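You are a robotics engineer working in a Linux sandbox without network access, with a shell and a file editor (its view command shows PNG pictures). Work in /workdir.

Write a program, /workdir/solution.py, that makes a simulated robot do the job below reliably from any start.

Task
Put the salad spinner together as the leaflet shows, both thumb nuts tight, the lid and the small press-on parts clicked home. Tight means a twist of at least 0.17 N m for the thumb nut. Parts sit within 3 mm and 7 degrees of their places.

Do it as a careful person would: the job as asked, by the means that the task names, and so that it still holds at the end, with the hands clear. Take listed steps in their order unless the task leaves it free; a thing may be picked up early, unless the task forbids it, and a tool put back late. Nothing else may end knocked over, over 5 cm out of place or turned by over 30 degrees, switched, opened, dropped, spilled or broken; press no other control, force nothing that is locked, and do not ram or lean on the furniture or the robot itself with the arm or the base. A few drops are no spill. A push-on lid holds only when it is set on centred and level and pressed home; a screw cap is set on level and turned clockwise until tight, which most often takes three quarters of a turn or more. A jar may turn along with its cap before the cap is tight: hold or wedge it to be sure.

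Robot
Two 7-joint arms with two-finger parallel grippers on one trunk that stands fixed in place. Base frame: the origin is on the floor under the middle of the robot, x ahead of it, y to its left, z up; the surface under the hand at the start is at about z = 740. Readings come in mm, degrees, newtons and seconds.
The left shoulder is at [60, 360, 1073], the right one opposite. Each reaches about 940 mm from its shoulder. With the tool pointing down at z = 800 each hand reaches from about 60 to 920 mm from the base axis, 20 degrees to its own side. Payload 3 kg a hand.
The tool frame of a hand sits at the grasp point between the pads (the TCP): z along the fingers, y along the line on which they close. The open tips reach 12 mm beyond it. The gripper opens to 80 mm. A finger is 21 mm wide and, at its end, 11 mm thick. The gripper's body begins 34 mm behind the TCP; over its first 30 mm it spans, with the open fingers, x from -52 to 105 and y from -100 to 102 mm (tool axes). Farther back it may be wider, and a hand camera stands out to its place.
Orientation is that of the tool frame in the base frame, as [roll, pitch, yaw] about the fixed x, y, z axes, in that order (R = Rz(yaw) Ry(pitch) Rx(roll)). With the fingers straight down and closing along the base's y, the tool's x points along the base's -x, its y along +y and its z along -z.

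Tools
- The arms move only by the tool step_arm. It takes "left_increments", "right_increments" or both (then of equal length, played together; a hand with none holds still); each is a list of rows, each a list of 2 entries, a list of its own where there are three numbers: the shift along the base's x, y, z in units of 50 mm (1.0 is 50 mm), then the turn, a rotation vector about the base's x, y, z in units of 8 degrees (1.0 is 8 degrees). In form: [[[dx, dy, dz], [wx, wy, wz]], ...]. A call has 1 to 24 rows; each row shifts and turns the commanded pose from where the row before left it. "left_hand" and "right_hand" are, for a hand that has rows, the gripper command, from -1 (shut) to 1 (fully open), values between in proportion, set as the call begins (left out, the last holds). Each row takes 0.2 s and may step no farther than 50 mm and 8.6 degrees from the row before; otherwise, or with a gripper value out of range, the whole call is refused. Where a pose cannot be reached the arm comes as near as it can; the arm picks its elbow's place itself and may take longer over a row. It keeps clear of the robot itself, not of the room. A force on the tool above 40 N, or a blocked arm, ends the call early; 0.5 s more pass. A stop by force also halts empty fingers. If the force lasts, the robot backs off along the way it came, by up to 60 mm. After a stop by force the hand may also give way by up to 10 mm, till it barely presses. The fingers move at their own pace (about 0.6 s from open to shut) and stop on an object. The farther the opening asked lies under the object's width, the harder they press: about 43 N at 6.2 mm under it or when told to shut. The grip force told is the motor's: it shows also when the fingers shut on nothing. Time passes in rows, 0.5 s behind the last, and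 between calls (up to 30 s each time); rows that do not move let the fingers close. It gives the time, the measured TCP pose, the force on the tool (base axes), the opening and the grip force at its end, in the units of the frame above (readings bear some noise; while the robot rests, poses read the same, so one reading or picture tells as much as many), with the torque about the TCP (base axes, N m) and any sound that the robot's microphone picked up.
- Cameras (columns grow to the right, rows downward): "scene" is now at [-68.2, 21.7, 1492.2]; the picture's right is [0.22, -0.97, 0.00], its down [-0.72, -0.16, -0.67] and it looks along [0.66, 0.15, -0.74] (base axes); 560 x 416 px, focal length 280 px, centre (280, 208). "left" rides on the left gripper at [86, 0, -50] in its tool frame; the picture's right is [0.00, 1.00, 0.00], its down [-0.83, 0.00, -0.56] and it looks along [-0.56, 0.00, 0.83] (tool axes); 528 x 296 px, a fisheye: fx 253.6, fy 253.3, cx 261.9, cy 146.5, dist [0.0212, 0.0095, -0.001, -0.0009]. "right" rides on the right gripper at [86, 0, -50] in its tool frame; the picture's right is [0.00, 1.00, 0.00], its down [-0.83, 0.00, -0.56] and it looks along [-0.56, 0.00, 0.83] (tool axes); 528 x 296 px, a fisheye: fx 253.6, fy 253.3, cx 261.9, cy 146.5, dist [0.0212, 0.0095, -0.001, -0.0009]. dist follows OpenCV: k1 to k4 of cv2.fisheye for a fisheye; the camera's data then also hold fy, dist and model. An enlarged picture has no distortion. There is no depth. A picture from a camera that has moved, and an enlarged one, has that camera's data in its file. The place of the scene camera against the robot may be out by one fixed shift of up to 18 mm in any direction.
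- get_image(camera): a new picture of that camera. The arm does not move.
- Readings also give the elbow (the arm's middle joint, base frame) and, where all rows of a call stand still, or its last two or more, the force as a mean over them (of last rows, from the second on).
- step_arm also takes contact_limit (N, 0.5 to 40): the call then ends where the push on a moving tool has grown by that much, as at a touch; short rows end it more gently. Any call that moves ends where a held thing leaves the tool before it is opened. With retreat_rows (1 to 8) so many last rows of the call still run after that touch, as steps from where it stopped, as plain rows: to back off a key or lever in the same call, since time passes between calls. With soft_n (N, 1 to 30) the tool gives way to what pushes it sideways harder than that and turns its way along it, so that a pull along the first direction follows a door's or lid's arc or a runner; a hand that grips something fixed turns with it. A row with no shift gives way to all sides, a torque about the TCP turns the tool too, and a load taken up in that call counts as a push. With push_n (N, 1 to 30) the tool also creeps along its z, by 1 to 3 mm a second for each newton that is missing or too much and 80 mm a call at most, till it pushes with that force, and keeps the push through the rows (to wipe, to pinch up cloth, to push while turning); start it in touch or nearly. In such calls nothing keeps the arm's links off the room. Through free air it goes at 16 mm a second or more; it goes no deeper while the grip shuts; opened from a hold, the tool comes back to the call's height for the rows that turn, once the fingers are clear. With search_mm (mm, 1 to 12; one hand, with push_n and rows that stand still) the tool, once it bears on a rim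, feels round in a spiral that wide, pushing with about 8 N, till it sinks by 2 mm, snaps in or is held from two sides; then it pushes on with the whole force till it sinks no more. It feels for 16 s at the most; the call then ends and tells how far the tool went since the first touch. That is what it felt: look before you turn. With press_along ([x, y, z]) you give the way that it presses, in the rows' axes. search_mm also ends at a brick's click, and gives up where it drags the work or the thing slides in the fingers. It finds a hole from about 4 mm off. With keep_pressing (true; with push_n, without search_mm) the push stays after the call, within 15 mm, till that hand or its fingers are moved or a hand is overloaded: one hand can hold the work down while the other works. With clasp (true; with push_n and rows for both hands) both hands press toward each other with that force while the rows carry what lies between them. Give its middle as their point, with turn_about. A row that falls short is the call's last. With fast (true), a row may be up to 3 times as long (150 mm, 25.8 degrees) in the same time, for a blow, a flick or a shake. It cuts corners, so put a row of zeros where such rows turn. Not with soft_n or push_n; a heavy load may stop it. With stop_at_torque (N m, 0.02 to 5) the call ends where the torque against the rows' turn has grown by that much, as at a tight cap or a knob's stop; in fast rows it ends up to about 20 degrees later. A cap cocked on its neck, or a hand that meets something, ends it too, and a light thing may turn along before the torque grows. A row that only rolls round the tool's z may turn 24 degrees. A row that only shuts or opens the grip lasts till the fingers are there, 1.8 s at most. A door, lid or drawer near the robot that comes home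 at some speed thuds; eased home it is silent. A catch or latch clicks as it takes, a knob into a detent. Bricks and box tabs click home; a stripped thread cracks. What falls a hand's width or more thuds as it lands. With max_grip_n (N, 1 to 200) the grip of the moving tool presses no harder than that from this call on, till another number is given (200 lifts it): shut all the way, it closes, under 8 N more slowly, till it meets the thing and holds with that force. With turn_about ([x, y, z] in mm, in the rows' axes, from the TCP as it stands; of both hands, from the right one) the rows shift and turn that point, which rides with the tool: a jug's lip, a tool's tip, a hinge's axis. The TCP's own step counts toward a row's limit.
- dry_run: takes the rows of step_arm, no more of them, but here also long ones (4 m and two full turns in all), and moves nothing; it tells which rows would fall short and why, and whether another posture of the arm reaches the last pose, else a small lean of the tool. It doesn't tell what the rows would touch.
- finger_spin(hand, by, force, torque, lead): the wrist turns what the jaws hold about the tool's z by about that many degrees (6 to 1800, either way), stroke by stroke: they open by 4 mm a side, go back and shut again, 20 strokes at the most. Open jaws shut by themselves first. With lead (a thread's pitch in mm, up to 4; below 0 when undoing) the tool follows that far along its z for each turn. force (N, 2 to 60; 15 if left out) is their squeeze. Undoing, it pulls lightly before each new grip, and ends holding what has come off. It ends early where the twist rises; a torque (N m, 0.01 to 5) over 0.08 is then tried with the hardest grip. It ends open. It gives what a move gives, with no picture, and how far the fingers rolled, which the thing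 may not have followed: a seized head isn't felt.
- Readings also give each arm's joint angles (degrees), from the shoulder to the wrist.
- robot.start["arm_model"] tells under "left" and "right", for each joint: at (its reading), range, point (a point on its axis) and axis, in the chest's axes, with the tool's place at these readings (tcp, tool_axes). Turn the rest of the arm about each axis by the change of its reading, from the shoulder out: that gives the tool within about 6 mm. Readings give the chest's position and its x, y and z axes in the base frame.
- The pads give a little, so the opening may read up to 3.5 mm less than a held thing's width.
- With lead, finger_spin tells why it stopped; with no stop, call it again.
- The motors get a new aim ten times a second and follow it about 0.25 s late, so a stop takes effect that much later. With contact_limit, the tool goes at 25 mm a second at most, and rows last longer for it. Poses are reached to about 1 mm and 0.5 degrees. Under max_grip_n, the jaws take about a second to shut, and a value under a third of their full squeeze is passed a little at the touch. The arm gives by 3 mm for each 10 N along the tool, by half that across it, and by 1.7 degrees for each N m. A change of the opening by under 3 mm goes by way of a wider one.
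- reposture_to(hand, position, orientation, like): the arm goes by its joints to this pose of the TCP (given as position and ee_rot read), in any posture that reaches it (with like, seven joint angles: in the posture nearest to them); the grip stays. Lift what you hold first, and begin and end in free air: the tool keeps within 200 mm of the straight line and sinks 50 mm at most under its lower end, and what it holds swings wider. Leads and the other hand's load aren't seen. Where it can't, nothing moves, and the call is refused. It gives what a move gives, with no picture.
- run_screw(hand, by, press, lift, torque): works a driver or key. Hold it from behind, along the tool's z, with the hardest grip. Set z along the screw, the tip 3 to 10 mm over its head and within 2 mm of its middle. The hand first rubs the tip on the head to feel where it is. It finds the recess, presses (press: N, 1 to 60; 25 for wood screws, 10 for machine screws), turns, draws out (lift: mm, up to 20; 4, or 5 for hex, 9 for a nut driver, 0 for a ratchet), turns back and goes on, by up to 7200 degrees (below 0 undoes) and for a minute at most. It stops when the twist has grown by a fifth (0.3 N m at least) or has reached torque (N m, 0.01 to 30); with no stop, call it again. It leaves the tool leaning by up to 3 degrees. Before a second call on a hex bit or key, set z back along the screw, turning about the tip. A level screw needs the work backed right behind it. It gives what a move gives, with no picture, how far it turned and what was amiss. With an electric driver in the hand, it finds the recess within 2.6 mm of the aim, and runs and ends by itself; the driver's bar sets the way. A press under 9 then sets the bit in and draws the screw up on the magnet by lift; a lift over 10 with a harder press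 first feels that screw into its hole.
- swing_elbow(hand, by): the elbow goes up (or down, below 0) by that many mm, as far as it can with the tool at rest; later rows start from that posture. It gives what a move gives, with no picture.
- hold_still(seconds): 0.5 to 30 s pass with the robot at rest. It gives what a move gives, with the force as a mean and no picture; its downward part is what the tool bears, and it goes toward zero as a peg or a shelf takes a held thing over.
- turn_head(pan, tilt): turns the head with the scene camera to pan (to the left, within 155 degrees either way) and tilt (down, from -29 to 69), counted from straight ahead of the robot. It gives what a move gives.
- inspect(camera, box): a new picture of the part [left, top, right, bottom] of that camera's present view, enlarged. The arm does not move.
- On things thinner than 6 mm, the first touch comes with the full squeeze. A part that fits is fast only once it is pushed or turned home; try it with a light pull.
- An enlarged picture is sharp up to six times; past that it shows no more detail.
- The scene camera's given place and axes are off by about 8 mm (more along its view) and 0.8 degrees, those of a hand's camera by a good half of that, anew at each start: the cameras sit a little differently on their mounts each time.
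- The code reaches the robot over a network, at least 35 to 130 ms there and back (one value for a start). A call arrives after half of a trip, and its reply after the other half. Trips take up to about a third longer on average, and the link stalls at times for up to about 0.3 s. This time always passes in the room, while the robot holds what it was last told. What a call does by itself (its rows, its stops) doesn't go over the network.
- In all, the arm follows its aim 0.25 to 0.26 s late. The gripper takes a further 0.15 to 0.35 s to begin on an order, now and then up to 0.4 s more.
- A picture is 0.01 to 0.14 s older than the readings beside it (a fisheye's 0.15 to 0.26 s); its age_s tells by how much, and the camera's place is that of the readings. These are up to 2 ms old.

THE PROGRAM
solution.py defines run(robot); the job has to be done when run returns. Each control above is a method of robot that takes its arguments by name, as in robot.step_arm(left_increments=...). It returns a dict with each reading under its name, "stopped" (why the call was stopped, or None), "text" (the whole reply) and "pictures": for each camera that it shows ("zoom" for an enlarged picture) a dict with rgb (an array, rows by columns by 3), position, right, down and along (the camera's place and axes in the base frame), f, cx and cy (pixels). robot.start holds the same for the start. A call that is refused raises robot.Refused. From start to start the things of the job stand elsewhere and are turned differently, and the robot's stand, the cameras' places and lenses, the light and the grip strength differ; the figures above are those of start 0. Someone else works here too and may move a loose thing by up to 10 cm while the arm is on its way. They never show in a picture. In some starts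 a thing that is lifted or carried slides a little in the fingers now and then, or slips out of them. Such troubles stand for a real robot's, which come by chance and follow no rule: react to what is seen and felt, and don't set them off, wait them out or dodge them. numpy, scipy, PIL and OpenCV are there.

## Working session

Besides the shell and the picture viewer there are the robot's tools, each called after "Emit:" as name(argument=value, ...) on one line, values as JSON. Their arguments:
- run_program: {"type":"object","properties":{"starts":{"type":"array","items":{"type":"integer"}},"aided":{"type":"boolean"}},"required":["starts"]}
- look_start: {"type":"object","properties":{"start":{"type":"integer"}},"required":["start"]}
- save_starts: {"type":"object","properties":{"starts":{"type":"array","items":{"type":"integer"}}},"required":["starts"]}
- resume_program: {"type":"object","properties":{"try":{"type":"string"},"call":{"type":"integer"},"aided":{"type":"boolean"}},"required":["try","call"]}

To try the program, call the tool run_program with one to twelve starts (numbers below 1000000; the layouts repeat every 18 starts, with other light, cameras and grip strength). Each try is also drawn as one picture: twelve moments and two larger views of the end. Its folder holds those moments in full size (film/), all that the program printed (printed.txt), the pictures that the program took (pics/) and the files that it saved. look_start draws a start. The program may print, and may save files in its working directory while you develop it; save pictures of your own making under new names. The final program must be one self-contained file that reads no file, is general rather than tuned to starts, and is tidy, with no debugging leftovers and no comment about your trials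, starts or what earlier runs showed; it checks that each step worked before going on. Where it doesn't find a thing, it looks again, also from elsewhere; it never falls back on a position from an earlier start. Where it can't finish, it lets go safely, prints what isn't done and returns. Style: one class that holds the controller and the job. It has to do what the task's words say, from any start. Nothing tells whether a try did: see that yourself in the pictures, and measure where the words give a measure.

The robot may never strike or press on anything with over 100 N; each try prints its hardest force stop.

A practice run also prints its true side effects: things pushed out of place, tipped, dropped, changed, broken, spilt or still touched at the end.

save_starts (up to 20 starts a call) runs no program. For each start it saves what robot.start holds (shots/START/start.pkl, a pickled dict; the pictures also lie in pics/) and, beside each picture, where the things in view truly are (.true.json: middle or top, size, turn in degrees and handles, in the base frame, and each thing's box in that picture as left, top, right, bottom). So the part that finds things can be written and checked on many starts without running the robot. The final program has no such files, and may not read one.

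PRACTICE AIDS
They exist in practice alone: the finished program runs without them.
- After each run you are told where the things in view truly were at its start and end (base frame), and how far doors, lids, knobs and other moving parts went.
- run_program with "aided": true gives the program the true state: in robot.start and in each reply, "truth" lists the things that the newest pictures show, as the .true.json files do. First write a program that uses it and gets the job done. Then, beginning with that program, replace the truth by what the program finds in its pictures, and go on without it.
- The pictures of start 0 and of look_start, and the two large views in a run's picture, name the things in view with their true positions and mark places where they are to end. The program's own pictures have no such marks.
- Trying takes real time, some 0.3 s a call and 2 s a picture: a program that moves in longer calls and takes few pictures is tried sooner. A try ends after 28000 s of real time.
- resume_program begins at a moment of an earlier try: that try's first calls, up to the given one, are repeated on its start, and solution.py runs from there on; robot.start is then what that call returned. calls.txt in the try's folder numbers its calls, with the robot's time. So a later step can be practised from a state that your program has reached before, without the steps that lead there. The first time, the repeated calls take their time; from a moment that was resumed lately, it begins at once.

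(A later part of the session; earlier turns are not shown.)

```bash
cd /workdir; sed -n 1,345p src/d_job.py
```

```text
class SpinnerJob:
    """Puts the salad spinner together: the left hand assembles, either hand brings awkward parts within its reach.

    A step that does not work raises RuntimeError; the part is then looked for again and the step repeated.
    """

    def __init__(self, robot):
        self.robot, self.now, self.clicked = robot, robot.start, False
        self.things, self.fitted, self.held = {}, ['bowl'], {}
        self.ground, self.leaflet, self.shoved, self.seatable = None, None, np.zeros(3), {}
        self.correction, self.lens, self.mount = {}, {}, {}
        for hand in SHOULDERS:
            self.correction[hand] = np.eye(4)
            self.lens[hand] = view_of(robot.start['pictures'][hand], np.eye(4))
            self.mount[hand] = inv(self.tool(hand)) @ self.lens[hand].given

    # ------------------------------------------------------------ moving

    def call(self, control, **arguments):
        try:
            reply = getattr(self.robot, control)(**arguments)
        except self.robot.Refused as refusal:
            raise RuntimeError(f'{control} was refused: {refusal}') from refusal
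        self.now = {**self.now, **reply}
        self.clicked |= 'snap' in str(reply.get('heard'))
        return reply

    def tool(self, hand):
        return pose(self.now[hand + '_position'], *self.now[hand + '_ee_rot'][::-1])

    def opening(self, hand):
        return self.now[hand + '_gripper_width']

    def play(self, hand, steps, opening=None, **options):
        """Run steps (shift and turn); False if they ended at a touch or a twist that was asked for."""
        if opening is not None:
            options[hand + '_hand'] = float(np.clip(opening / 40 - 1, -1, 1))
        rows = [[list(map(float, s[:3] / 50)), list(map(float, s[3:] / 8))] for s in np.array(steps, float)]
        for first in range(0, len(rows), 24):
            stopped = self.call('step_arm', **{hand + '_increments': rows[first:first + 24]}, **options)['stopped']
            if hand in self.held and self.opening(hand) < self.held[hand].width - 5:
                raise RuntimeError(f'the {self.held.pop(hand).name} slipped out of the fingers')
            if stopped and not options.keys() & {'contact_limit', 'stop_at_torque', 'push_n'}:
                raise RuntimeError(f'the {hand} arm was stopped: {stopped}')
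            if stopped:
                return False
        return True

    def go(self, hand, *goals, stride=40.0, rest=0, **options):
        """Move through some poses, the wrist turning within its range."""
        ends, steps = [], []
        for T in (self.tool(hand), *goals):
            heading = bearing(T[:3, 3] - SHOULDERS[hand]) + WRIST_MIDDLE[hand] + wrist_turn(hand, T)
            ends.append(np.r_[T[:3, 3], heading, tool_angles(T)[1:]])
        for start, end in zip(ends, ends[1:]):
            count = int(max(norm((end - start)[:3]) / stride, np.abs(end - start)[3:].sum() / 8.4)) + 1
            poses = [pose(p[:3], *p[3:]) @ pose(roll=180) for p in np.linspace(start, end, count + 1)]
            steps += [between(a, b) for a, b in zip(poses, poses[1:])]
        return self.play(hand, steps + [np.zeros(6)] * rest, **options)

    def roll(self, by, stride, **options):
        """Turn the upright left tool clockwise."""
        rows = int(abs(by) / stride) + 1
        return self.play('left', [np.r_[0, 0, 0, -UP * by / rows]] * rows, **options)

    def settle(self, hand, goal, tolerance):
        for _ in range(10):
            error = between(self.tool(hand), goal)
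            if norm(error[:2]) < tolerance and abs(error[2]) < 3 * tolerance and norm(error[3:]) < 1.5 * tolerance:
                return
            rows = int(max(norm(error[:3]) / 40, norm(error[3:]) / 8)) + 1
            self.play(hand, [(0.8 if rows == 1 else 1 / rows) * error] * rows)

    def squeeze(self, hand, opening, **options):
        self.play(hand, [np.zeros(6)], opening, **options)

    def over_all(self, hand):
        """The height at which the hand, with what it holds, passes over everything."""
        hang = KINDS[self.held[hand].name].grip[2] + 10 if hand in self.held else 20
        return max([TABLE + 110, *(discs_of(*thing)[:, 3].max() for thing in self.things.items())]) + hang + 25

    def lift_elbow(self, hand):
        """Bring the elbow back up where it has swung aside, which would lead the arm to a joint's limit."""
        for _ in range(3):
            if 20 < abs(self.now[hand + '_joint angles'][2]) < 90:
                with suppress(RuntimeError):
                    self.call('swing_elbow', hand=hand, by=200)

    def travel(self, hand, goal, opening=None, rest=2):
        """Go up, across and down to a pose, the last part feeling for anything in the way."""
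        here, height = self.tool(hand), self.over_all(hand)
        if here[2, 3] < height - 30:
            self.go(hand, raised(here, 30), stride=15)
        above = raised(goal, max(0, height - goal[2, 3]))
        self.go(hand, raised(here, max(0, height - here[2, 3])), above, opening=opening, rest=rest * (goal[2, 3] >= height))
        self.lift_elbow(hand)
        if goal[2, 3] < height:
            if norm(between(self.tool(hand), above)[:3]) > 20:
                raise RuntimeError(f'the {hand} arm fell short')
            discs = self.obstacles()
            near = discs[norm(discs[:, :2] - goal[:2, 3]) < discs[:, 2] + 220]
            free = raised(goal, max(0, height - discs[:, 3].max() + max(near[:, 3], default=TABLE) - 15 - goal[2, 3]))
            self.go(hand, free, stride=30, rest=rest * (free[2, 3] <= goal[2, 3]))
            if free[2, 3] > goal[2, 3] and not self.go(hand, goal, stride=10, rest=rest, contact_limit=4):
                raise RuntimeError(f'something is in the way of the {hand} hand')

    def park(self, hand):
        side = np.sign(SHOULDERS[hand][1])
        goal = tool_pose((600, 620 * side, 1090), 180 - 90 * side)
        if norm(between(self.tool(hand), goal)[:3]) > 30:
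            self.travel(hand, goal, rest=0)
        if norm(between(self.tool(hand), goal)[:3]) > 30 or abs(self.now[hand + '_joint angles'][2]) > 90:
            self.go(hand, raised(self.tool(hand), 1090 - self.tool(hand)[2, 3]))
            self.call('reposture_to', hand=hand, position=goal[:3, 3].tolist(), orientation=[180, 0, float(yaw_of(goal))],
                      like=[-25 * float(side), 10, 0, 105, 0, 65, -45])
            self.lift_elbow(hand)

    def take_turn(self, hand):
        for other in SHOULDERS.keys() - {hand}:
            self.park(other)

    # ------------------------------------------------------------ looking

    def picture(self, hand, point, size):
        """An enlarged picture that spans about that size round a point."""
        local = carry(inv(self.tool(hand) @ self.mount[hand] @ self.correction[hand]), point)
        half = float(np.clip(self.lens[hand].f[0] * np.arctan(size / 2 / norm(local)), 44, 147))
        u, v = np.clip(pixels(self.lens[hand], local), half, np.array(self.lens[hand].rgb.shape[1::-1]) - half)
        reply = self.call('inspect', camera=hand, box=[int(u - half), int(v - half), int(u + half), int(v + half)])
        view = view_of(reply['pictures']['zoom'], self.correction[hand], fingers(self.tool(hand), self.opening(hand)))
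        view.hand = hand
        return view

    def viewpoint(self, hand, point, distance, heading, slant, off=34.0):
        """The tool pose from which the camera sees the point from that side, slanting from the vertical."""
        T = tool_pose((0, 0, 0), heading, slant - off)
        eye = point + polar(distance * np.sin(np.radians(slant)), heading, distance * np.cos(np.radians(slant)))
        return pose(eye - carry(T, self.mount[hand][:3, 3])) @ T

    def from_above(self, hand, places, turn=10, level=TABLE):
        views = []
        self.take_turn(hand)
        for x, y in places:
            point = np.array([x, y, level])
            heading = bearing(point - SHOULDERS[hand]) + turn * np.sign(SHOULDERS[hand][1])
            self.travel(hand, self.viewpoint(hand, point, 330, heading, 10), None if hand in self.held else 80)
            views.append(self.picture(hand, point, 1000))
        return views

    def overview(self, turn=10, shift=0):
        return [view for hand in LOOKOUTS for view in self.from_above(hand, np.add(LOOKOUTS[hand], shift), turn)]

    def calibrate(self, hand, name, views):
        """Find how the hand's camera sits on its mount, from pictures all round a large part."""
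        for turn in (30, 60, 90):
            self.things[name] = large_thing([view for view in views if view.hand == hand], name, self.things['tray']).pose
            point, poses, close = carry(self.things[name], (0, 0, 20)), [], []
            for heading in bearing(point - SHOULDERS[hand]) + WRIST_MIDDLE[hand] + np.arange(-140, 141, 10):
                options = (self.viewpoint(hand, point, 140 + KINDS[name].radius, heading, slant, 31) for slant in (38, 30, 22, 14))
                poses += [T for T in options if reachable(hand, T) and self.room(hand, T, 80) > 10][:1]
            self.take_turn(hand)
            for k in np.linspace(0, len(poses) - 1, 4).round().astype(int) if poses else ():
                if not close:
                    self.travel(hand, raised(poses[k], 60), rest=0)
                self.go(hand, poses[k], stride=48, rest=2)
                close.append(self.picture(hand, point, 2.15 * KINDS[name].radius))
            f = calibrated(close, name, self.things[name]) if close else Record(score=0.0)
            if f.score > 0.5:
                self.correction[hand] = self.correction[hand] @ f.mount
                return
            views[:] = self.overview(turn)
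        raise RuntimeError(f'the {name} was not found')

    def survey(self):
        """Calibrate the cameras and find every thing."""
        views = self.overview()
        self.things['tray'] = large_thing(views, 'tray').pose
        self.leaflet = leaflet_in(views, self.things['tray'])
        self.calibrate('left', 'lid', views)
        self.calibrate('right', 'cover', views)
        for view in views:
            view.pose = view.given @ self.correction[view.hand]
        self.find(list(KINDS), views)
        self.leaflet = leaflet_in(views, self.things['tray'])
        outlines = [carry(T, KINDS[name].mesh.points)[:, :2] for name, T in self.things.items()]
        self.ground = cv2.convexHull(np.vstack(outlines).astype(np.float32))

    @property
    def frame(self):
        """The part by which the spinner as a whole is seen."""
        return 'lid' if 'lid' in self.fitted else 'bowl'

    def loose(self):
        return [name for name in KINDS if name not in self.fitted + [held.name for held in self.held.values()]]

    def note(self, name, T):
        """Note where a thing is; with a fitted one the whole spinner has moved."""
        if name in self.fitted and name in self.things:
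            moved = T @ inv(self.things[name])
            self.things.update({other: moved @ self.things[other] for other in self.fitted})
        self.things[name] = T

    def identify(self, names, views):
        """Note where the pictures show the named things; gives the names of those that they don't show."""
        missing, small = [], [name for name in names if KINDS[name].radius < 60]
        for name in (name for name in KINDS if name in names and name not in small):
            f = large_thing(views, name, self.things['tray'], SEATS[name].at[2] if name in self.fitted[1:] else 0)
            if f.score > 0.36:
                self.note(name, f.pose)
            else:
                missing.append(name)
        self.things = {name: T for name, T in self.things.items() if name not in small}
        if small:
            self.things.update({f.name: f.pose for f in small_things(views, small, self.things)})
        return missing + [name for name in small if name not in self.things]

    def find(self, names, views):
        """Find things in the pictures, or else look over the whole table, from other sides each time."""
        missing = self.identify(names, views)
        for turn, shift in ((25, 0), (50, -70), (90, 70)):
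            if missing:
                missing = self.identify(missing, self.overview(turn, shift))
        if missing:
            raise RuntimeError('not found: ' + ', '.join(missing))

    def blinds(self, but):
        """The fitted and the held parts, as things that can hide another."""
        poses = {name: self.things[name] for name in self.fitted[3:]}
        poses.update({held.name: self.tool(hand) @ held.pose for hand, held in self.held.items()})
        return [(KINDS[name].mesh, T) for name, T in poses.items() if name != but]

    def examine(self, hand, name):
        """Look closely at a loose part; False if it is not as it was thought to be."""
        part, was = KINDS[name], self.things[name]
        view = self.picture(hand, middle_of(name, was), 2 * part.radius + 40)
        at = middle_of(name, was)
        at[2] = floor_at(self.things['tray'], at)
        if carry(was, part.mesh.points)[:, 2].min() > TABLE + 6:
            fits = {(name, 0): locate(view, part.mesh, [was], 6, [2, 2, 3, 4, 4, 6], self.blinds(name))}
        else:
            rivals = [other for other in LOOK_ALIKES if name in LOOK_ALIKES and other not in self.fitted]
            fits = {(other, tilt): refit(view, other, at, 9, tilt) for other in {name, *rivals} for tilt in (0, *KINDS[other].rests)}
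        seen, tilt = max(fits, key=lambda key: fits[key].score + 0.08 * (key[0] == name) + 0.08 * (abs(key[1] - lean_of(was)) < 20))
        if fits[seen, tilt].score < 0.4:
            del self.things[name]
            raise RuntimeError(f'the {name} is no longer where it was')
        self.things[name], self.things[seen] = self.things[seen], fits[seen, tilt].pose
        turned = wrap(yaw_of(self.things[name]) - yaw_of(was), 360 / TEETH.get(name, 1)) * bool(part.period)
        return seen == name and norm(self.things[name][:3, 2] - was[:3, 2]) < 0.3 and abs(turned) < 8

    def follow(self, view):
        """Measure anew the spinner as a whole, which may have turned about the tool."""
        frame, pivot, best = self.frame, pose(self.now['left_position']), Record(score=0.0)
        for turns, radius, margin in (((0,), 8, 0.0), (range(-90, 21, 6), 14, 0.08))[:1 + (frame == 'lid')]:
            if best.score < 0.65:
                guesses = [pivot @ pose(yaw=turn) @ inv(pivot) @ self.things[frame] for turn in turns]
                f = locate(view, KINDS[frame].mesh, guesses, radius, [3, 3, 0, 0, 0, 3], self.blinds(frame), keep=2)
                best = f if f.score > best.score + margin else best
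        if best.score < (0.4 if frame == 'lid' else 0.25):
            raise RuntimeError('the spinner is no longer where it was')
        self.note(frame, best.pose)

    def measure_seat(self, view, host):
        """Measure the key, the square or the pin that a part is to go on."""
        mesh, turns = DETAILS.get(host, (KINDS[host].mesh, range(-32, 33, 4)))
        play, guesses = 3 if host == 'bowl' else 0.5, [self.things[host] @ pose(yaw=turn) for turn in turns]
        f = locate(view, mesh, guesses, play + 0.5, [play, play, 0, 0, 0, 4], self.blinds(host), keep=4)
        if host == 'bowl':
            if f.score < 0.3:
                raise RuntimeError('the bowl is no longer where it was')
            self.note(host, f.pose)
        elif f.score > 0.3:
            self.things[host] = f.pose

    def sight_key(self):
        """Look at the bowl's key from close by, for the lid will hide it."""
        point = carry(self.things['bowl'], (0, -15, 100))
        headings = sorted(yaw_of(self.things['bowl']) - 90 + np.arange(0, 360, 30), key=glare)
        poses = [self.viewpoint('left', point, 215, heading, 18) for heading in headings]
        self.take_turn('left')
        self.travel('left', next(T for T in poses if reachable('left', T) and self.room('left', T, 80) > 5), 80)
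        self.measure_seat(self.picture('left', point, 400), 'bowl')

    def measure_hold(self, hand, view):
        """Measure how the part sits between the fingers."""
        held = self.held[hand]
        part, T = KINDS[held.name], self.tool(hand)
        f = locate(view, part.mesh, [T @ held.pose], 3, [1, 1, 0.4, 1, 1, 3 if part.period else 0], axes=T[:3, :2].T)
        if f.score > 0.3:
            held.pose = inv(T) @ f.pose

    # ------------------------------------------------------------ planning

    def on_spinner(self, P):
        return norm((P - self.things['bowl'])[:2, 3]) < 100 and P[2, 3] > TABLE + 5

    def obstacles(self, but=None):
        return np.vstack([discs_of(name, T) for name, T in self.things.items() if name != but])

    def room(self, hand, T, opening, name=None, P=None, others=None):
        """The room that the arm has at a pose, while it handles a part at pose P."""
        others = self.obstacles(name) if others is None else others
        arm, tips = arm_points(hand, T), carry(T, finger_points(opening) if opening else [-36 * UP])
        x, y, z = carry(inv(self.leaflet), np.vstack([arm, tips])).T
        off_leaflet = np.max([np.abs(x) - 96.5 * (1 - z / 265), np.abs(y) - 210, z - 265], 0).min() - 4
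        room = min(off_leaflet, 3 * (arm[:, 2].min() - TABLE - 2), clearance(arm, others), clearance(tips, others))
        if name:
            own = discs_of(name, P)
            room = min(room, clearance(arm, own), clearance(tips, own[norm(own[:, :2] - T[:2, 3]) > own[:, 2] + 7]))
        return room

    def homes(self, name):
        """The poses in which a part may end, each as (cost, pose)."""
        host = self.things[SEATS[name].host]
        at = carry(pose(host[:3, 3], yaw_of(host)), SEATS[name].at)
        driver = {'idler gear': 'small gear', 'large gear': 'idler gear'}.get(name)
        if driver:
            yaws = meshing_yaw(driver, self.things[driver], name, at) + np.arange(0, 360, 360 / TEETH[name])
        else:
            yaws = yaw_of(host) + np.arange(0, 360, {'lid': 360, 'cover': 360, 'small gear': 90, 'crank': 90}.get(name, 10))
        period = {'large gear': 90, 'crank': 360}.get(name)
        return [(abs(wrap(yaw - yaw_of(self.things['lid']) - 90, period)) / 10 if period else 0, pose(at, yaw)) for yaw in yaws]

    def stroke(self, name):
        """The first and the last turn of the wrist in the longest clockwise stroke that has room on a nut."""
        at, others = carry(self.homes(name)[0][1], KINDS[name].grip), self.obstacles(name)
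        turns, middle = np.arange(STROKE / 2, -STROKE / 2 - 1, -5), bearing(at - SHOULDERS['left']) + WRIST_MIDDLE['left']
        runs = ndimage.label([clearance(carry(tool_pose(at, middle + turn), SLIDE), others) > 6 for turn in turns])[0]
        return turns[runs == 1 + np.argmax(np.bincount(runs)[1:])][[0, -1]]

    def seating(self, name, held, near=None, least=-np.inf):
        """The left tool's best pose for putting a held part home."""
        seat, best, first = SEATS[name], Record(cost=np.inf), self.stroke(name)[0] if name in NUTS else None
        for cost, home in self.homes(name):
            T = home @ inv(held)
            if near is not None:
                cost += abs(wrap(yaw_of(T) - yaw_of(near)))
            else:
                cost += abs(wrist_turn('left', T) - first + 5) / 5 if name in NUTS else glare(yaw_of(T))
            if cost < best.cost and reachable('left', T):
                opening = None if seat.host == 'bowl' else KINDS[name].width + 7
                room = self.room('left', raised(T, seat.short), opening, name, raised(home, seat.short))
                cost += crowding(room, least)
```

```bash
cd /workdir; sed -n 345,700p src/d_job.py
```

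```text
                cost += crowding(room, least)
                best = min(best, Record(cost=cost, tool=T, home=home), key=lambda option: option.cost)
        return best

    def can_seat(self, name, held):
        key = tuple(np.round(held[:3, 0 if KINDS[name].period else 2:], 1).flat)
        if key not in self.seatable:
            self.seatable[key] = self.seating(name, held, least=1.5).cost < np.inf
        return self.seatable[key]

    def spots(self, hand, name, P):
        """Free places on the table or the tray within a hand's reach and the left one's, the roomiest first."""
        part, discs = KINDS[name], self.obstacles(name)
        grid = np.vstack([P[:3, 3], level_grid((550, 200), 500, 20, 0).reshape(-1, 3)])
        needed = discs[:, 2] + np.maximum(min(part.radius, 70) + 10, np.where(discs[:, 3] > TABLE + 36, 110, 40))
        slack = np.minimum((cdist(grid[:, :2], discs[:, :2]) - needed).min(1), 10)
        fits = (slack > -60) & (norm((grid - SHOULDERS[hand])[:, :2]) < 780)
        fits &= np.abs(norm((grid - SHOULDERS['left'])[:, :2]) - 570) < (190 if part.radius < 60 else 290)
        order = np.argsort(0.03 * norm((grid - grid[0])[:, :2]) - slack)
        return [np.r_[grid[k, :2], floor_at(self.things['tray'], grid[k])] for k in order[fits[order]]
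                if cv2.pointPolygonTest(self.ground, tuple(grid[k, :2]), True) > 0.6 * part.radius][:60]

    def may_release(self, hand, T, width, name, P, others):
        return clearance(carry(P, KINDS[name].mesh.points), others) > 8 and self.room(hand, T, width + 14, name, P, others) > 4

    def way_in(self, name, P):
        """The best grasp with which the left hand can take a standing part from pose P straight to its home."""
        best, others, in_bowl = Record(cost=np.inf), self.obstacles(name), name == 'basket' and self.on_spinner(P)
        offsets = {'bush': [(0, 6)], 'idler gear': OFFSETS[:2]}.get(name, OFFSETS[:4 if name == 'crank' else 3])
        for way in grasps(name, P, PITCHES if KINDS[name].radius > 60 else (0,), offsets) if lean_of(P) < 20 else ():
            if way.cost < best.cost and reachable('left', way.tool):
                way.cost += crowding(self.room('left', way.tool, None if in_bowl else way.width + 10, name, P, others))
                if way.cost < best.cost and self.can_seat(name, inv(way.tool) @ P):
                    best, way.hand, way.rest = way, 'left', None
        return best

    def way_round(self, name, P, tilt):
        """The best grasp with which a hand can put a part down at a tilt, where it is easier to take."""
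        options, others, tried = [], self.obstacles(name), set()
        for way in grasps(name, P):
            axis, pitch = way.tool[:3, :3].T @ P[:3, 2], way.pitch
            if abs(tilt - lean_of(P)) > 20:
                upright = np.degrees(np.arctan2(-axis[0], -axis[2]))
                pitch = min(wrap(upright + tilt), wrap(upright - tilt), key=abs) if abs(axis[1]) < 0.3 else 180
            lean = abs(pitch - np.clip(pitch, PITCHES[0], PITCHES[-1]))
            for hand in SHOULDERS:
                if lean < 21 and reachable(hand, way.tool) and sum(option.cost < way.cost + 1 for option in options) < 12:
                    cost = way.cost + lean / 2 + crowding(self.room(hand, way.tool, way.width + 10, name, P, others))
                    if cost < np.inf:
                        options.append(Record(**{**vars(way), 'cost': cost, 'hand': hand, 'last_pitch': pitch}))
        spots = {hand: self.spots(hand, name, P) for hand in SHOULDERS}
        for way in sorted(options, key=lambda option: option.cost)[:12]:
            for spot in spots[way.hand][:12 if tilt else None]:
                for way.release, Q in put_downs(way.hand, name, inv(way.tool) @ P, spot, way.last_pitch):
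                    yaw = bearing(Q[:3, 2]) if tilt else yaw_of(Q) * bool(KINDS[name].period)
                    way.rest, key = resting(name, spot, yaw, tilt) if tilt else pose(spot, yaw), (*spot, yaw // 15)
                    if key not in tried and self.may_release(way.hand, way.release, way.width, name, Q, others):
                        tried.add(key)
                        if (self.way_round(name, way.rest, 0) if tilt else self.way_in(name, way.rest)).cost < 6 + 10 * bool(tilt):
                            return way
        return Record(cost=np.inf)

    def way(self, name):
        P, self.seatable = self.things[name], {}
        best = self.way_in(name, P)
        if best.cost > 6:
            way = self.way_round(name, P, 0)
            if way.cost == np.inf and lean_of(P) > 45:
                way = self.way_round(name, P, min(90, lean_of(P)))
            best = way if way.cost + 4 < best.cost else best
        return best

    def shoves(self, name):
        """The ways to push the spinner a little farther from a part, as (shift, the left tool's first pose)."""
        bowl, discs = self.things['bowl'][:3, 3], np.vstack([discs_of(other, self.things[other]) for other in self.loose()])
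        shifts = [polar(40, angle) - self.shoved for angle in range(0, 360, 20)] if 'lid' in self.fitted or len(self.fitted) == 1 else []
        for shift in sorted(shifts, key=lambda shift: -norm(bowl + shift - self.things[name][:3, 3]))[:8]:
            outline = np.vstack([circle(r, z, n=90) for r, z in ((68, 5), (80, 45), (102, 75))]) + bowl + shift
            for turn in (0, 180) if norm(shift) > 10 and clearance(outline, discs) > 3 else ():
                T = tool_pose(bowl + polar(-112, bearing(shift), 102), bearing(shift) + turn)
                if reachable('left', T) and self.room('left', T, 80) > 4:
                    yield shift, T
                    break

    def plan(self, name):
        """How to take a part; where the spinner leaves too little room for that, how to push it aside first."""
        best, things = self.way(name), self.things
        best.shove = None
        for shift, T in list(self.shoves(name)) if best.cost > 9 and name not in ('basket', 'lid') else ():
            self.things = {other: pose(shift * (other in self.fitted)) @ P for other, P in things.items()}
            cost, self.things = self.way(name).cost + 4, things
            if cost < best.cost:
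                best = Record(cost=cost, shove=shift, tool=T)
                break
        if best.cost == np.inf:
            raise RuntimeError(f'there is no room to take the {name}')
        return best

    # ------------------------------------------------------------ handling

    def sink(self, hand, goal, limit, stride=2.5):
        """Go down to a pose till the push grows by the limit; gives the height that is left."""
        self.go(hand, goal, stride=stride, contact_limit=limit)
        return self.tool(hand)[2, 3] - goal[2, 3]

    def grasp(self, name, way):
        hand, options = way.hand, grasps(name, self.things[name], [way.pitch], [way.offset])
        G = min((option.tool for option in options), key=lambda T: norm(between(T, way.tool)[3:]))
        self.settle(hand, raised(G, self.tool(hand)[2, 3] - G[2, 3]), 1.5)
        if self.sink(hand, raised(G, 5), 4, 5) > 4:
            raise RuntimeError(f'the fingers met something on their way to the {name}')
        self.settle(hand, raised(G, 5), 0.8)
        self.sink(hand, G, 4)
        self.close_on(hand, name, way.width)

    def close_on(self, hand, name, width):
        self.squeeze(hand, 0)
        if not width - 6 < self.opening(hand) < width + 3:
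            self.squeeze(hand, width + 14)
            raise RuntimeError(f'the {name} was not gripped')
        origin = self.things.pop(name)
        self.held[hand] = Record(name=name, width=self.opening(hand), origin=origin, pose=inv(self.tool(hand)) @ origin)

    def let_go(self, hand, wider=8):
        held = self.held.pop(hand)
        self.things[held.name] = self.tool(hand) @ held.pose
        self.squeeze(hand, held.width + wider)

    def put_down(self, hand, T, rest):
        name = self.held[hand].name
        self.travel(hand, raised(T, 25), rest=0)
        if self.sink(hand, raised(T, 6), 4, 5) > 4 or self.sink(hand, raised(T, -4), 3) > 9:
            raise RuntimeError(f'the place for the {name} is not free')
        self.let_go(hand, 14)
        self.things[name] = rest

    def set_aside(self, hand):
        """Put a held part back where it was taken, or else on another free spot."""
        held, others, tried = self.held[hand], self.obstacles(), []
        self.take_turn(hand)
        for spot in self.spots(hand, held.name, held.origin):
            for T, P in put_downs(hand, held.name, held.pose, spot, tool_angles(self.tool(hand))[1]):
                if hand in self.held and all(norm(spot - other) > 60 for other in tried) \
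                        and self.may_release(hand, T, held.width, held.name, P, others):
                    tried.append(spot)
                    with suppress(RuntimeError):
                        self.put_down(hand, T, P)
        if hand in self.held:
            self.travel(hand, raised(held.origin @ inv(held.pose), 110))
            self.sink(hand, held.origin @ inv(held.pose), 4, 5)
            self.let_go(hand)

    def shove(self, way):
        """Push the spinner aside with the open fingers."""
        ahead = way.shove / norm(way.shove)
        self.take_turn('left')
        self.travel('left', way.tool, 80)
        self.go('left', pose(way.shove + 10 * ahead) @ way.tool, stride=4, contact_limit=12)
        self.go('left', pose(-15 * ahead) @ self.tool('left'))
        self.shoved += way.shove
        self.note('bowl', pose(way.shove) @ self.things['bowl'])
        self.find([self.frame], self.from_above('left', [self.things['bowl'][:2, 3]], level=TABLE + 60))

    def fetch(self, name):
        """Get a part into the left hand, by way of another place where that is needed."""
        for _ in range(8):
            way = self.plan(name)
            if way.shove is not None:
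                self.shove(way)
                continue
            self.take_turn(way.hand)
            top = carry(self.things[name], KINDS[name].mesh.points)[:, 2].max()
            self.travel(way.hand, raised(way.tool, max(40, top + 36 - way.tool[2, 3])), way.width + 10)
            if self.examine(way.hand, name):
                self.grasp(name, way)
                if way.rest is None:
                    return
                self.put_down(way.hand, way.release, way.rest)
        raise RuntimeError(f'the {name} could not be brought within reach')

    def bring(self, name):
        """Take a part and hold it just over its home."""
        seat = SEATS[name]
        if name == 'lid':
            self.sight_key()
        self.fetch(name)
        held = self.held['left']
        way = self.seating(name, held.pose)
        if way.cost == np.inf:
            raise RuntimeError(f'there is no room to fit the {name}')
        self.travel('left', raised(way.tool, {'basket': 110, 'small gear': 36, 'crank': 54}.get(name, seat.entry + 12)))
        view = self.picture('left', middle_of(name, self.tool('left') @ held.pose), 400)
        self.measure_hold('left', view)
        if name not in ('basket', 'lid'):
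            self.follow(view)
        if seat.host not in ('bowl', 'lid', 'cover'):
            self.measure_seat(view, seat.host)
        way = self.seating(name, held.pose, way.tool)
        if self.sink('left', raised(way.tool, seat.entry + 3), 4, 5) > 4:
            raise RuntimeError(f'the {name} met something on its way')
        self.settle('left', raised(way.tool, seat.entry + 2), 0.35 if name == 'bush' else 0.6)
        return way

    def check(self, name, place):
        """Rise, look at a part that was let go, and note it as fitted if it sits at that place on its host."""
        part, here, host = KINDS[name], self.tool('left'), SEATS[name].host
        home = self.things[host] @ place
        self.go('left', raised(here, 25), raised(here, max(45, home[2, 3] + part.height + 30 - here[2, 3])), stride=15, rest=2)
        view = self.picture('left', middle_of(name, home), 400)
        if name in NUTS:
            self.follow(view)
            home = self.things[host] @ place
        guesses = [home @ pose(yaw=turn) for turn in ((-8, -4, 0, 4, 8) if part.period else (0,))]
        f = locate(view, part.mesh, guesses, 12, [0.5, 0.5, 4, 3, 3, 4], self.blinds(name), (UP, here[:3, 1]))
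        off = between(home, f.pose)
        if f.score > 0.3 and norm(off[:3]) < 4.5 and lean_of(f.pose) < 6 and (self.clicked or name != 'lid'):
            self.things[name] = pose((*f.pose[:2, 3], home[2, 3]), yaw_of(f.pose))
        elif self.clicked:
            self.things[name] = home
        else:
            self.things[name] = f.pose
            raise RuntimeError(f'the {name} does not sit at home')
        self.fitted.append(name)

    def press(self, name, home):
        """Press on the middle of a part till it clicks."""
        at = (-8, 0, LID_TOP) if name == 'lid' else (0, 0, KINDS[name].height)
        heading = yaw_of(home) + 180 if name == 'lid' else yaw_of(self.tool('left'))
        T = tool_pose(carry(home, at) + 12.3 * UP, heading)
        self.go('left', raised(self.tool('left'), 30), stride=15)
        self.squeeze('left', 24 if name == 'lid' else 0)
        self.go('left', raised(T, 12), stride=15)
        for limit in (6, 12, 20):
            if not self.clicked:
                self.sink('left', raised(T, -8), limit)

    def regrip(self, name):
        """Let go of a nut on its stud, turn the wrist back, look, and take the nut again by its middle."""
        part = KINDS[name]
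        self.let_go('left', 12)
        self.go('left', raised(self.tool('left'), 16))
        self.roll(wrist_turn('left', self.tool('left')) - self.stroke(name)[0], 22)
        self.play('left', [np.zeros(6)] * 2)
        view = self.picture('left', self.things[name][:3, 3], 400)
        self.follow(view)
        stud = self.homes(name)[0][1]
        f = locate(view, part.mesh, [raised(stud, by) for by in (0, 2, 4, 6)], 1, [0.5, 0.5, 2, 0, 0, 0])
        if f.score < 0.3:
            raise RuntimeError(f'the {name} is not on its stud')
        self.things[name] = f.pose
        G = tool_pose(carry(f.pose, part.grip + UP), yaw_of(self.tool('left')))
        self.go('left', raised(G, 14), G, stride=8)
        self.settle('left', G, 0.8)
        self.close_on('left', name, part.width)

    def tighten(self):
        """Twist the held nut, pushing so that the spinner stands fast; False if it is not yet down or not yet tight."""
        twists, height = [], self.tool('left')[2, 3]
        while len(twists) < 12 and self.tool('left')[2, 3] > height - 2.5:
            self.roll(4, 5, push_n=15)
            twists.append(self.now['left_moment'][2])
            if len(twists) > 3 and not 0.08 < np.mean(twists[-3:]) < TWIST + 0.05:
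                break
        return len(twists) > 3 and np.convolve(twists, np.ones(4) / 4, 'valid').max() > TWIST

    def screw_on(self, name):
        """Run a nut down its stud stroke by stroke, and tighten it."""
        snug = False
        for _ in range(40):
            if not snug:
                snug = not self.roll(wrist_turn('left', self.tool('left')) - self.stroke(name)[1], 11.7, push_n=4, stop_at_torque=0.1)
            elif self.tighten():
                return
            else:
                snug = False
            self.regrip(name)
        raise RuntimeError(f'the {name} does not get tight')

    def work_in(self, name, T):
        """Lower the held part till the tool has pose T; where it catches, feel for the hole or rock the part."""
        seat, down = SEATS[name], {'press_along': [0, 0, -1]}
        for limit in (5, 10, 10, 10, 10):
            left = self.sink('left', raised(T, -3), limit, 4) - 3
            if self.clicked or left < 3:
                return
            if limit > 5 and left > seat.entry - seat.short - 3:
                self.play('left', np.zeros((2, 6)), push_n=8, search_mm=3, **down)
            if limit > 5 and name in (*TEETH, 'crank'):
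                self.play('left', np.outer([2] * 4 + [-2] * 8 + [2] * 4, np.r_[0, 0, 0, UP]), push_n=5, **down)
        raise RuntimeError(f'the {name} does not go home')

    def insert(self, name):
        seat, way = SEATS[name], self.bring(name)
        place, self.clicked = inv(self.things[seat.host]) @ way.home, False
        if seat.short < seat.entry:
            self.work_in(name, raised(way.tool, seat.short))
        if name in NUTS:
            self.screw_on(name)
        self.let_go('left')
        if seat.clicks and not self.clicked:
            self.press(name, way.home)
        self.check(name, place)

    # ------------------------------------------------------------ the job

    def free_hands(self):
        for hand in list(self.held):
            self.set_aside(hand)

    def recover(self, name, thorough):
        """After a failed step, put down what is held and find the spinner and the loose parts anew."""
        if name in self.things and self.on_spinner(self.things[name]):
            if not thorough:
                return
            self.fetch(name)
        self.free_hands()
        self.find([self.frame, *self.loose()], self.overview())

    def assemble(self):
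        self.survey()
        for name in SEATS:
            for attempt in range(6):
                try:
                    if attempt:
                        self.recover(name, thorough=attempt % 2 == 0 or name == 'lid')
                    self.insert(name)
                    break
                except RuntimeError as trouble:
                    print(f'{name}: {trouble}')
            else:
                return

    def run(self):
        try:
            self.assemble()
        except RuntimeError as trouble:
            print(trouble)
        for last_step in (self.free_hands, lambda: self.park('left'), lambda: self.park('right')):
            with suppress(RuntimeError):
                last_step()
        left_out = [name for name in SEATS if name not in self.fitted]
        print('Not fitted: ' + ', '.join(left_out) if left_out else 'The salad spinner is put together.')


def run(robot):
    SpinnerJob(robot).run()
```

```bash
cd /workdir; cat dev/h.py dev/e10.py dev/lg.py dev/build.py dev/ed.py dev/ov.py dev/t17.py dev/t13.py
```

```text
import pickle, time, base64, zlib, traceback
np.set_printoptions(precision=1, suppress=True, linewidth=200)
TRUE = {'spinner bowl': 'bowl', 'pivot bush': 'bush', 'spinner basket': 'basket', 'spinner lid': 'lid', 'gear cover': 'cover', 'thumb nut': 'nut', 'drain stopper': 'stopper', 'brake button': 'button', 'spinner crank': 'crank', 'spinner grip': 'grip', 'axle cap': 'cap', 'gear tray': 'tray'}
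KEEP = ('things', 'fitted', 'held', 'ground', 'leaflet', 'shoved', 'correction', 'n', 'mount')
class Dev(SpinnerJob):
    n = 0; verbose = False; log = None
    def __init__(self, robot):
        extra = 0
        if 'left' not in robot.start.get('pictures', {}) or 'left_position' not in robot.start:
            st = dict(robot.hold_still(seconds=0.5)); st['pictures'] = {h: robot.get_image(camera=h)['pictures'][h] for h in ('left', 'right')}
            robot.start = st; extra = 3
        super().__init__(robot)
        self.log = open('log.txt', 'w')
        if 'STATE' in globals():
            self.__dict__.update(pickle.loads(zlib.decompress(base64.b64decode(STATE))))
        self.n += extra
    def jot(self, *a): print(f'#{self.n} {self.now["clock"]:.0f}s', *a, file=self.log, flush=True)
    def save(self, tag=''):
        pickle.dump({k: getattr(self, k) for k in KEEP}, open('s%04d.pkl' % self.n, 'wb')); self.jot('SAVED', tag)
    def call(self, control, **a):
        r = super().call(control, **a); self.n += 1
        if control == 'inspect':
            p = dict(r['pictures']['zoom']); p['state'] = {k: v for k, v in self.now.items() if k not in ('pictures', 'text', 'truth', 'arm_model')}; p['truth'] = r.get('truth'); p['hand'] = a['camera']; p['corr'] = self.correction.get(a['camera'])
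            p['job'] = {k: getattr(self, k) for k in KEEP}
            pickle.dump(p, open('p%04d.pkl' % self.n, 'wb'))
        odd = {k: v for k, v in r.items() if not k.startswith(('left', 'right', 'chest', 'head', 'clock', 'text', 'truth', 'pictures', 'stopped in', 'stops so far')) and v}
        if odd.get('stopped'): odd['stopped'] = odd['stopped'].split(';')[0][:70]
        h = a.get('hand') or a.get('camera') or ('left' if 'left_increments' in a or control != 'step_arm' else 'right')
        who = '<'.join(f.name for f in traceback.extract_stack()[-2::-1] if f.name in vars(SpinnerJob) and f.name not in ('play', 'go', 'call'))[:40]
        self.jot(h[0], control if control != 'step_arm' else '', who, *self.reading(h), odd or '')
        return r
    def reading(self, h):
        L = self.now
        return L[h + '_position'], L[h + '_ee_rot'], 'F', L[h + '_force'], 'M', L[h + '_moment'], 'w', L[h + '_gripper_width']
    def say(self, h, tag='', *more): print(f'#{self.n}', tag, *self.reading(h), *more)
    def true(self, name):
        return [(t['centre'], t['foot_top_z'], t['yaw'], t['tilt']) for t in self.now.get('truth') or [] if TRUE.get(t['name'], t['name']) == name.rstrip(' 12')]
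def show(T): return np.r_[T[:3, 3], Rotation.from_matrix(T[:3, :3]).as_euler('ZYX', degrees=True)]
CAL0 = {'left': twist(np.array([0.214, 2.633, 7.496, 0.063, 0.321, -0.211])), 'right': twist(np.array([-3.494, -1.775, -5.914, -0.387, 0.314, -0.148])), }
def _logged(fn):
    def wrapper(view, mesh, guesses, *a, **k):
        f = fn(view, mesh, guesses, *a, **k)
        if JOB and (f.score > 0.3 or len(guesses) < 20): JOB[0].jot('   locate', ([n for n in KINDS if KINDS[n].mesh is mesh] + ['detail ' + n for n in DETAILS if DETAILS[n][0] is mesh])[0], show(f.pose), 'moved', between(guesses[len(guesses) // 2], f.pose), 'score %.2f' % f.score, f.seen)
        return f
    return wrapper
JOB = []; locate = _logged(locate)
import warnings; warnings.simplefilter('ignore')
class Whole(Dev):
    fails = 0; limit = 5
    def survey(self):
        if self.things: return
        super().survey(); self.save('survey')
        for n, T in self.things.items(): self.jot('   found', n, show(T))
    def plan(self, name):
        w = super().plan(name)
        self.jot('PLAN', name, show(self.things[name]), 'cost %.1f' % w.cost, 'shove' if w.shove is not None else (w.hand, show(w.tool), w.offset, None if w.rest is None else show(w.rest)))
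        return w
    def insert(self, name):
        if name in self.fitted: return
        self.jot('INSERT', name)
        try: super().insert(name)
        except RuntimeError as e:
            self.jot('FAILED', name, e, self.true(name)); print(f'#{self.n}', end=' '); self.fails += 1; self.save('fail')
            if self.fails >= self.limit: print(name, e); raise KeyboardInterrupt
            raise
        self.jot('FITTED', name, 'clicked', self.clicked, show(self.things[name]), self.true(name)); self.save(name)
        if SEATS[name].clicks and not self.clicked: print('NO CLICK', name)
def run(robot):
    j = Whole(robot); JOB.append(j); t = time.process_time()
    try: j.run()
    except KeyboardInterrupt: pass
    except Exception: print(traceback.format_exc()[-900:])
    j.jot('cpu', time.process_time() - t)
"""lg.py RUN_start a-b [a-b ...] [/regex]  compact log"""
import sys, re, glob
run = glob.glob('/workdir/runs/%s*' % sys.argv[1] if '_' not in sys.argv[1] else '/workdir/runs/%s_start%s' % tuple(sys.argv[1].split('_')))[0]
rs = [tuple(map(int, a.split('-'))) for a in sys.argv[2:] if a[0] != '/']; pat = [a[1:] for a in sys.argv[2:] if a[0] == '/']
for l in open(run + '/log.txt'):
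    m = re.match(r'#(\d+)', l)
    if not m: continue
    n = int(m[1])
    if rs and not any(a <= n <= b for a, b in rs): continue
    if pat and not re.search(pat[0], l): continue
    if not pat and re.search(r'settle<|SAVED|inspect|travel<park', l): continue
    l = re.sub(r' \d+s ', ' ', l, count=1); l = re.sub(r'(\w+(<\w+)?)(<[\w<]*)? \[', r'\1 [', l, count=1); l = re.sub(r'\.0\b', '', l); l = re.sub(r'(-?\d{9})\.\d\b(?=[,\]] ?[^\[]*\] F)', r'\1', l)
    if 'roll' not in l: l = re.sub(r' M \[[^]]*\]', '', l)
    l = re.sub(r"\{'stopped': 'stopped in row (\d+) \(\w+ hand\): the force on the tool changed[^']*'", r'TOUCH\1{', l); l = re.sub(r"'hardest press of base, trunk or arm so far'", 'hp', l)
    l = re.sub(r'\s+', ' ', l).replace(', ', ' ').replace('[ ', '[').replace(' ]', ']').replace(' 0. 0.]', ']').replace('. ', ' ').replace('{}', '')
    print(l[:190])
import sys, glob, base64, zlib
src = ''.join(open(f).read() for f in sorted(glob.glob('/workdir/src/[a-z]_*.py')))
extra = ''
for f in sys.argv[1:]:
    if f.endswith('.py'): extra += open('/workdir/dev/' + f).read()
    else:
        if ':' in f:
            run, n = f.split(':'); f = glob.glob(f'/workdir/runs/{run}*/s%04d.pkl' % int(n))[0]; print(f)
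        extra += '\nSTATE = %r\n' % base64.b64encode(zlib.compress(open(f, 'rb').read()))
open('/workdir/solution.py', 'w').write(src + extra)
open('/workdir/dev/lib.py', 'w').write(src)
compile(src + extra, 'solution.py', 'exec')
def sub(p, pairs):
    p = '/workdir/src/' + p; s=open(p).read()
    for a,b in pairs:
        if isinstance(a, tuple):
            i=s.index(a[0]); k=s.index(a[1], i) if a[1] else len(s); s=s[:i]+b+s[k:]
        else:
            assert s.count(a)==1, (s.count(a), a); s=s.replace(a,b)
    open(p,'w').write(s)
"""ov.py RUN size cols id:name[:truth] ... overlay of a mesh (job's fit or truth)"""
import sys, glob, pickle
from data import *
run = glob.glob('/workdir/runs/%03d_*' % int(sys.argv[1]))[0] if sys.argv[1].isdigit() else '/workdir/runs/' + sys.argv[1]
size, cols = int(sys.argv[2]), int(sys.argv[3]); ims = []
for a in sys.argv[4:]:
    n, name, *more = a.split(':')
    f = run + '/p%04d.pkl' % int(n); v = getview(f); p = pickle.load(open(f, 'rb'))
    im = np.ascontiguousarray(v.rgb).copy(); k = 2; im = cv2.resize(im, None, fx=k, fy=k, interpolation=cv2.INTER_CUBIC)
    if name:
        name = name.replace('_', ' ')
        T = pose(*(lambda x: (x[:3], *x[3:]))([float(x) for x in more[0].split(',')])) if more else p['job']['things'][name]
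        line = visible(v, KINDS[name].mesh, T, (), 150)
        for u in project(v, carry(T, line.points)): cv2.circle(im, tuple(((u + .5) * k).astype(int)), 1, (0, 255, 0), -1)
    im = cv2.resize(im[::-1, ::-1], (size, size), interpolation=cv2.INTER_AREA); cv2.putText(im, a[:20], (3, 14), 0, .5, (255, 255, 0), 1); ims.append(im)
mont(ims, '/workdir/v/m.png', cols, rot=False)
from data import *
import lib
def J(f):
    p = pickle.load(open(f, 'rb')); j = SpinnerJob.__new__(SpinnerJob); j.__dict__.update(p['job']); j.now = p['state']; return j, getview(f), p
def tr(p, n): return [(t['centre'], t['yaw']) for t in p['truth'] if TRUE.get(t['name'], t['name']) == n]
if __name__ == '__main__':
  for r in sorted(glob.glob('/workdir/runs/037_*')):
    for f in sorted(glob.glob(r + '/p????.pkl')):
        j, v, p = J(f)
        if 'left' in j.held and j.held['left'].name == 'small gear' and p['hand'] == 'left':
            j.measure_hold('left', v); j.follow(v); m, turns = DETAILS['basket']
            g = locate(v, m, [j.things['basket'] @ pose(yaw=t) for t in turns], 1, [.5, .5, 0, 0, 0, 4], j.blinds('basket'), keep=4); print(f[14:], show(g.pose), round(g.score, 2), g.seen, tr(p, 'basket'))
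        if j.fitted == ['bowl', 'bush'] and not j.held and j.now['left_position'][2] > 860 and j.on_spinner(j.things['basket']):
            m, turns = DETAILS['bowl']
            g = locate(v, m, [j.things['bowl'] @ pose(yaw=t) for t in turns], 3.5, [3, 3, 0, 0, 0, 4], keep=4); print(f[14:], 'bowl', show(g.pose), round(g.score, 2), g.seen, tr(p, 'bowl'))
from data import *
from truth import truth
from multiprocessing import Pool
def world(T):
    things = {}
    for t in T:
        n = t['name']
        if n == 'nut': n = 'nut 2' if 'nut 1' in things else 'nut 1'
        if n not in KINDS: continue
        things[n] = true_pose(t) if t['tilt'] < 5 else resting(n, np.array([*t['centre'][:2], t['foot_top_z'][0]]), t['yaw'], KINDS[n].rests[0])
    return things
def job(T):
    things = world(T); L = [t for t in T if t['name'] == 'leaflet']
    j = SpinnerJob.__new__(SpinnerJob); j.things = things; j.fitted = ['bowl']; j.held = {}; j.shoved = np.zeros(3); j.leaflet = pose((*L[0]['centre'][:2], 740), L[0]['yaw'] + 90) if L else pose((1020, 200, 740))
    j.ground = cv2.convexHull(np.vstack([carry(T, KINDS[n].mesh.points)[:, :2] for n, T in things.items()]).astype(np.float32)); return j
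def one(a):
    s, seed = a
    T = pickle.load(open([r for r in RUNS if r.endswith(f'start{s}')][0] + '/truth.pkl', 'rb')) if s not in (11, 12, 17) else truth(s)
    j = job(T); out = [str(s)]; t0 = time.time(); rng = np.random.default_rng(seed * 100 + s)
    for n in SEATS:
        if seed and rng.random() < 0.5:
            for _ in range(30):
                P = j.things[n]; at = middle_of(n, P) + polar(rng.uniform(30, 100), rng.uniform(0, 360)); at[2] = floor_at(j.things['tray'], at)
                Q = resting(n, at, rng.uniform(0, 360), rng.choice([0, *KINDS[n].rests]) if seed > 1 else 0)
                if clearance(carry(Q, KINDS[n].mesh.points), j.obstacles(n)) > 5 and cv2.pointPolygonTest(j.ground, tuple(at[:2]), True) > 0: j.things[n] = Q; break
        for k in range(5):
            t1 = time.time()
            try: w = j.plan(n)
            except RuntimeError as e: out.append(f'FAIL {n} {show(j.things[n]).round()} {time.time()-t1:.0f}s'); w = None; break
            if w.shove is not None:
                j.things = {o: pose(w.shove * (o in j.fitted)) @ P for o, P in j.things.items()}; j.shoved = j.shoved + w.shove; out.append(f'SHOVE[{time.time()-t1:.0f}s]'); continue
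            p = tool_angles(w.tool)[1]
            if w.rest is not None: out.append(f'{n}:{w.hand[0]}{p:.0f}' + ('L' if lean_of(j.things[n]) > 45 else '') + (f'({w.cost:.0f})' if w.cost > 7 else '') + (f'[{time.time()-t1:.0f}s]' if time.time() - t1 > 4 else '')); j.things[n] = w.rest
            else:
                if abs(p) > 1 or w.cost > 5: out.append(f'{n}=>{p:.0f}({w.cost:.0f})')
                break
        e = j.seating(n, inv(w.tool) @ j.things[n]) if w else None
        j.things[n] = e.home if e else j.homes(n)[0][1]; j.fitted.append(n)
        if 0: out.append(f'<{n} {e.cost:.1f} h{yaw_of(e.tool)-yaw_of(j.things["bowl"]):.0f}>' if e else '')
    return ' '.join(out) + f' {time.time()-t0:.0f}s'
if __name__ == '__main__':
    for r in Pool(2).imap(one, [(s, int(sys.argv[1])) for s in range(18)]): print(r, flush=True)
```

```bash
cd /workdir; for s in 0 1 2 3 4 5 6 8 11 14; do echo "== $s"; python dev/lg.py 039_$s '/FAILED|cpu' | cut -c1-150; done; ls runs/039_start3 | head -20
```

```text
== 0
#229 FAILED cover the cover does not go home [([573 302 872] [855 889] 83 2)] 
#296 FAILED nut 1 the nut 1 is no longer where it was [([808 147 747] [740 754] -65 0) ([483 96 747] [740 754] 175 0)] 
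#697 FAILED grip the grip is no longer where it was [([710 0 754] [741 768] 151 90)] 
#768 cpu 112.633498642 
== 1
#166 FAILED idler gear the idler gear was not gripped [([632 46 749] [744 754] -173 0)] 
#199 FAILED idler gear the idler gear was not gripped [([632 46 749] [744 754] -173 0)] 
#236 FAILED idler gear the idler gear was not gripped [([632 46 749] [744 754] -173 0)] 
#279 FAILED idler gear the idler gear was not gripped [([631 46 749] [744 754] -173 0)] 
#324 FAILED idler gear the idler gear was not gripped [([631 46 749] [744 754] -173 0)] 
#324 cpu 120.013775646 
== 2
#148 FAILED idler gear the fingers met something on their way to the idler gear [([812 98 745] [740 750] 141 0)] 
#183 FAILED idler gear the fingers met something on their way to the idler gear [([812 98 745] [740 750] 141 0)] 
#227 FAILED idler gear the fingers met something on their way to the idler gear [([812 98 745] [740 750] 141 0)] 
#268 FAILED idler gear the fingers met something on their way to the idler gear [([812 98 745] [740 750] 141 0)] 
#299 FAILED idler gear the fingers met something on their way to the idler gear [([812 98 745] [740 750] 141 0)] 
#299 cpu 104.83539679100001 
== 3
#188 FAILED small gear the small gear does not sit at home [([600 152 850] [845 855] -2 0)] 
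#188 FAILED small gear there is no room to take the small gear [([600 152 850] [845 855] -2 0)] 
#188 FAILED small gear there is no room to take the small gear [([600 152 850] [845 855] -2 0)] 
#188 FAILED small gear there is no room to take the small gear [([600 152 850] [845 855] -2 0)] 
#190 cpu 128.31619698 
== 4
#683 cpu 97.02295253400001 
== 5
#186 FAILED idler gear the idler gear was not gripped [([499 -106 749] [744 754] 119 0)] 
#225 FAILED idler gear the idler gear was not gripped [([499 -106 749] [744 754] 119 0)] 
#264 FAILED idler gear the idler gear was not gripped [([499 -106 749] [744 754] 119 0)] 
#314 FAILED idler gear the idler gear was not gripped [([499 -106 749] [744 754] 119 0)] 
#403 FAILED idler gear the idler gear was not gripped [([499 -106 749] [744 754] 119 0)] 
#403 cpu 214.242141251 
== 6
#53 FAILED bush the fingers met something on their way to the bush [([744 162 748] [740 756] -112 0)] 
#92 FAILED bush the fingers met something on their way to the bush [([744 162 748] [740 756] -112 0)] 
#127 FAILED bush the fingers met something on their way to the bush [([744 162 748] [740 756] -112 0)] 
#162 FAILED bush the fingers met something on their way to the bush [([744 162 748] [740 756] -112 0)] 
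#204 FAILED bush the fingers met something on their way to the bush [([744 162 748] [740 756] -112 0)] 
#204 cpu 135.836558435 
== 8
#105 FAILED basket the basket does not go home [([575 177 802] [749 855] 105 1)] 
#233 FAILED small gear the small gear slipped out of the fingers [([535 -3 745] [740 750] -117 0)] 
#789 cpu 130.988740665 
== 11
#676 FAILED nut 2 the nut 2 is not on its stud [([656 214 868] [861 875] 62 0) ([730 166 868] [861 875] -52 0)] 
#693 FAILED nut 2 the spinner is no longer where it was [([821 169 888] [879 896] -82 7) ([732 163 894] [885 902] 165 7)] 
#742 FAILED nut 2 the nut 2 is no longer where it was [([560 -82 872] [865 879] 127 0) ([636 -36 872] [865 879] 13 0)] 
#778 FAILED nut 2 the nut 2 is no longer where it was [([560 -82 872] [865 879] 127 0) ([636 -36 872] [865 879] 13 0)] 
#818 FAILED nut 2 the nut 2 is no longer where it was [([560 -82 872] [865 879] 127 0) ([636 -36 872] [865 879] 13 0)] 
#818 cpu 140.580105589 
== 14
#59 FAILED bush there is no room to take the bush [([792 100 748] [740 756] -165 0)] 
#88 FAILED bush there is no room to take the bush [([792 100 748] [740 756] -165 0)] 
#119 FAILED bush there is no room to take the bush [([792 100 748] [740 756] -165 0)] 
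#154 FAILED bush there is no room to take the bush [([792 100 748] [740 756] -165 0)] 
#192 FAILED bush there is no room to take the bush [([792 100 748] [740 756] -165 0)] 
#192 cpu 211.478955818 
calls.txt
film.png
log.txt
p0007.pkl
p0009.pkl
p0011.pkl
p0013.pkl
p0016.pkl
p0018.pkl
p0020.pkl
p0025.pkl
p0030.pkl
p0033.pkl
p0036.pkl
p0038.pkl
p0040.pkl
p0042.pkl
p0047.pkl
p0049.pkl
p0051.pkl
```

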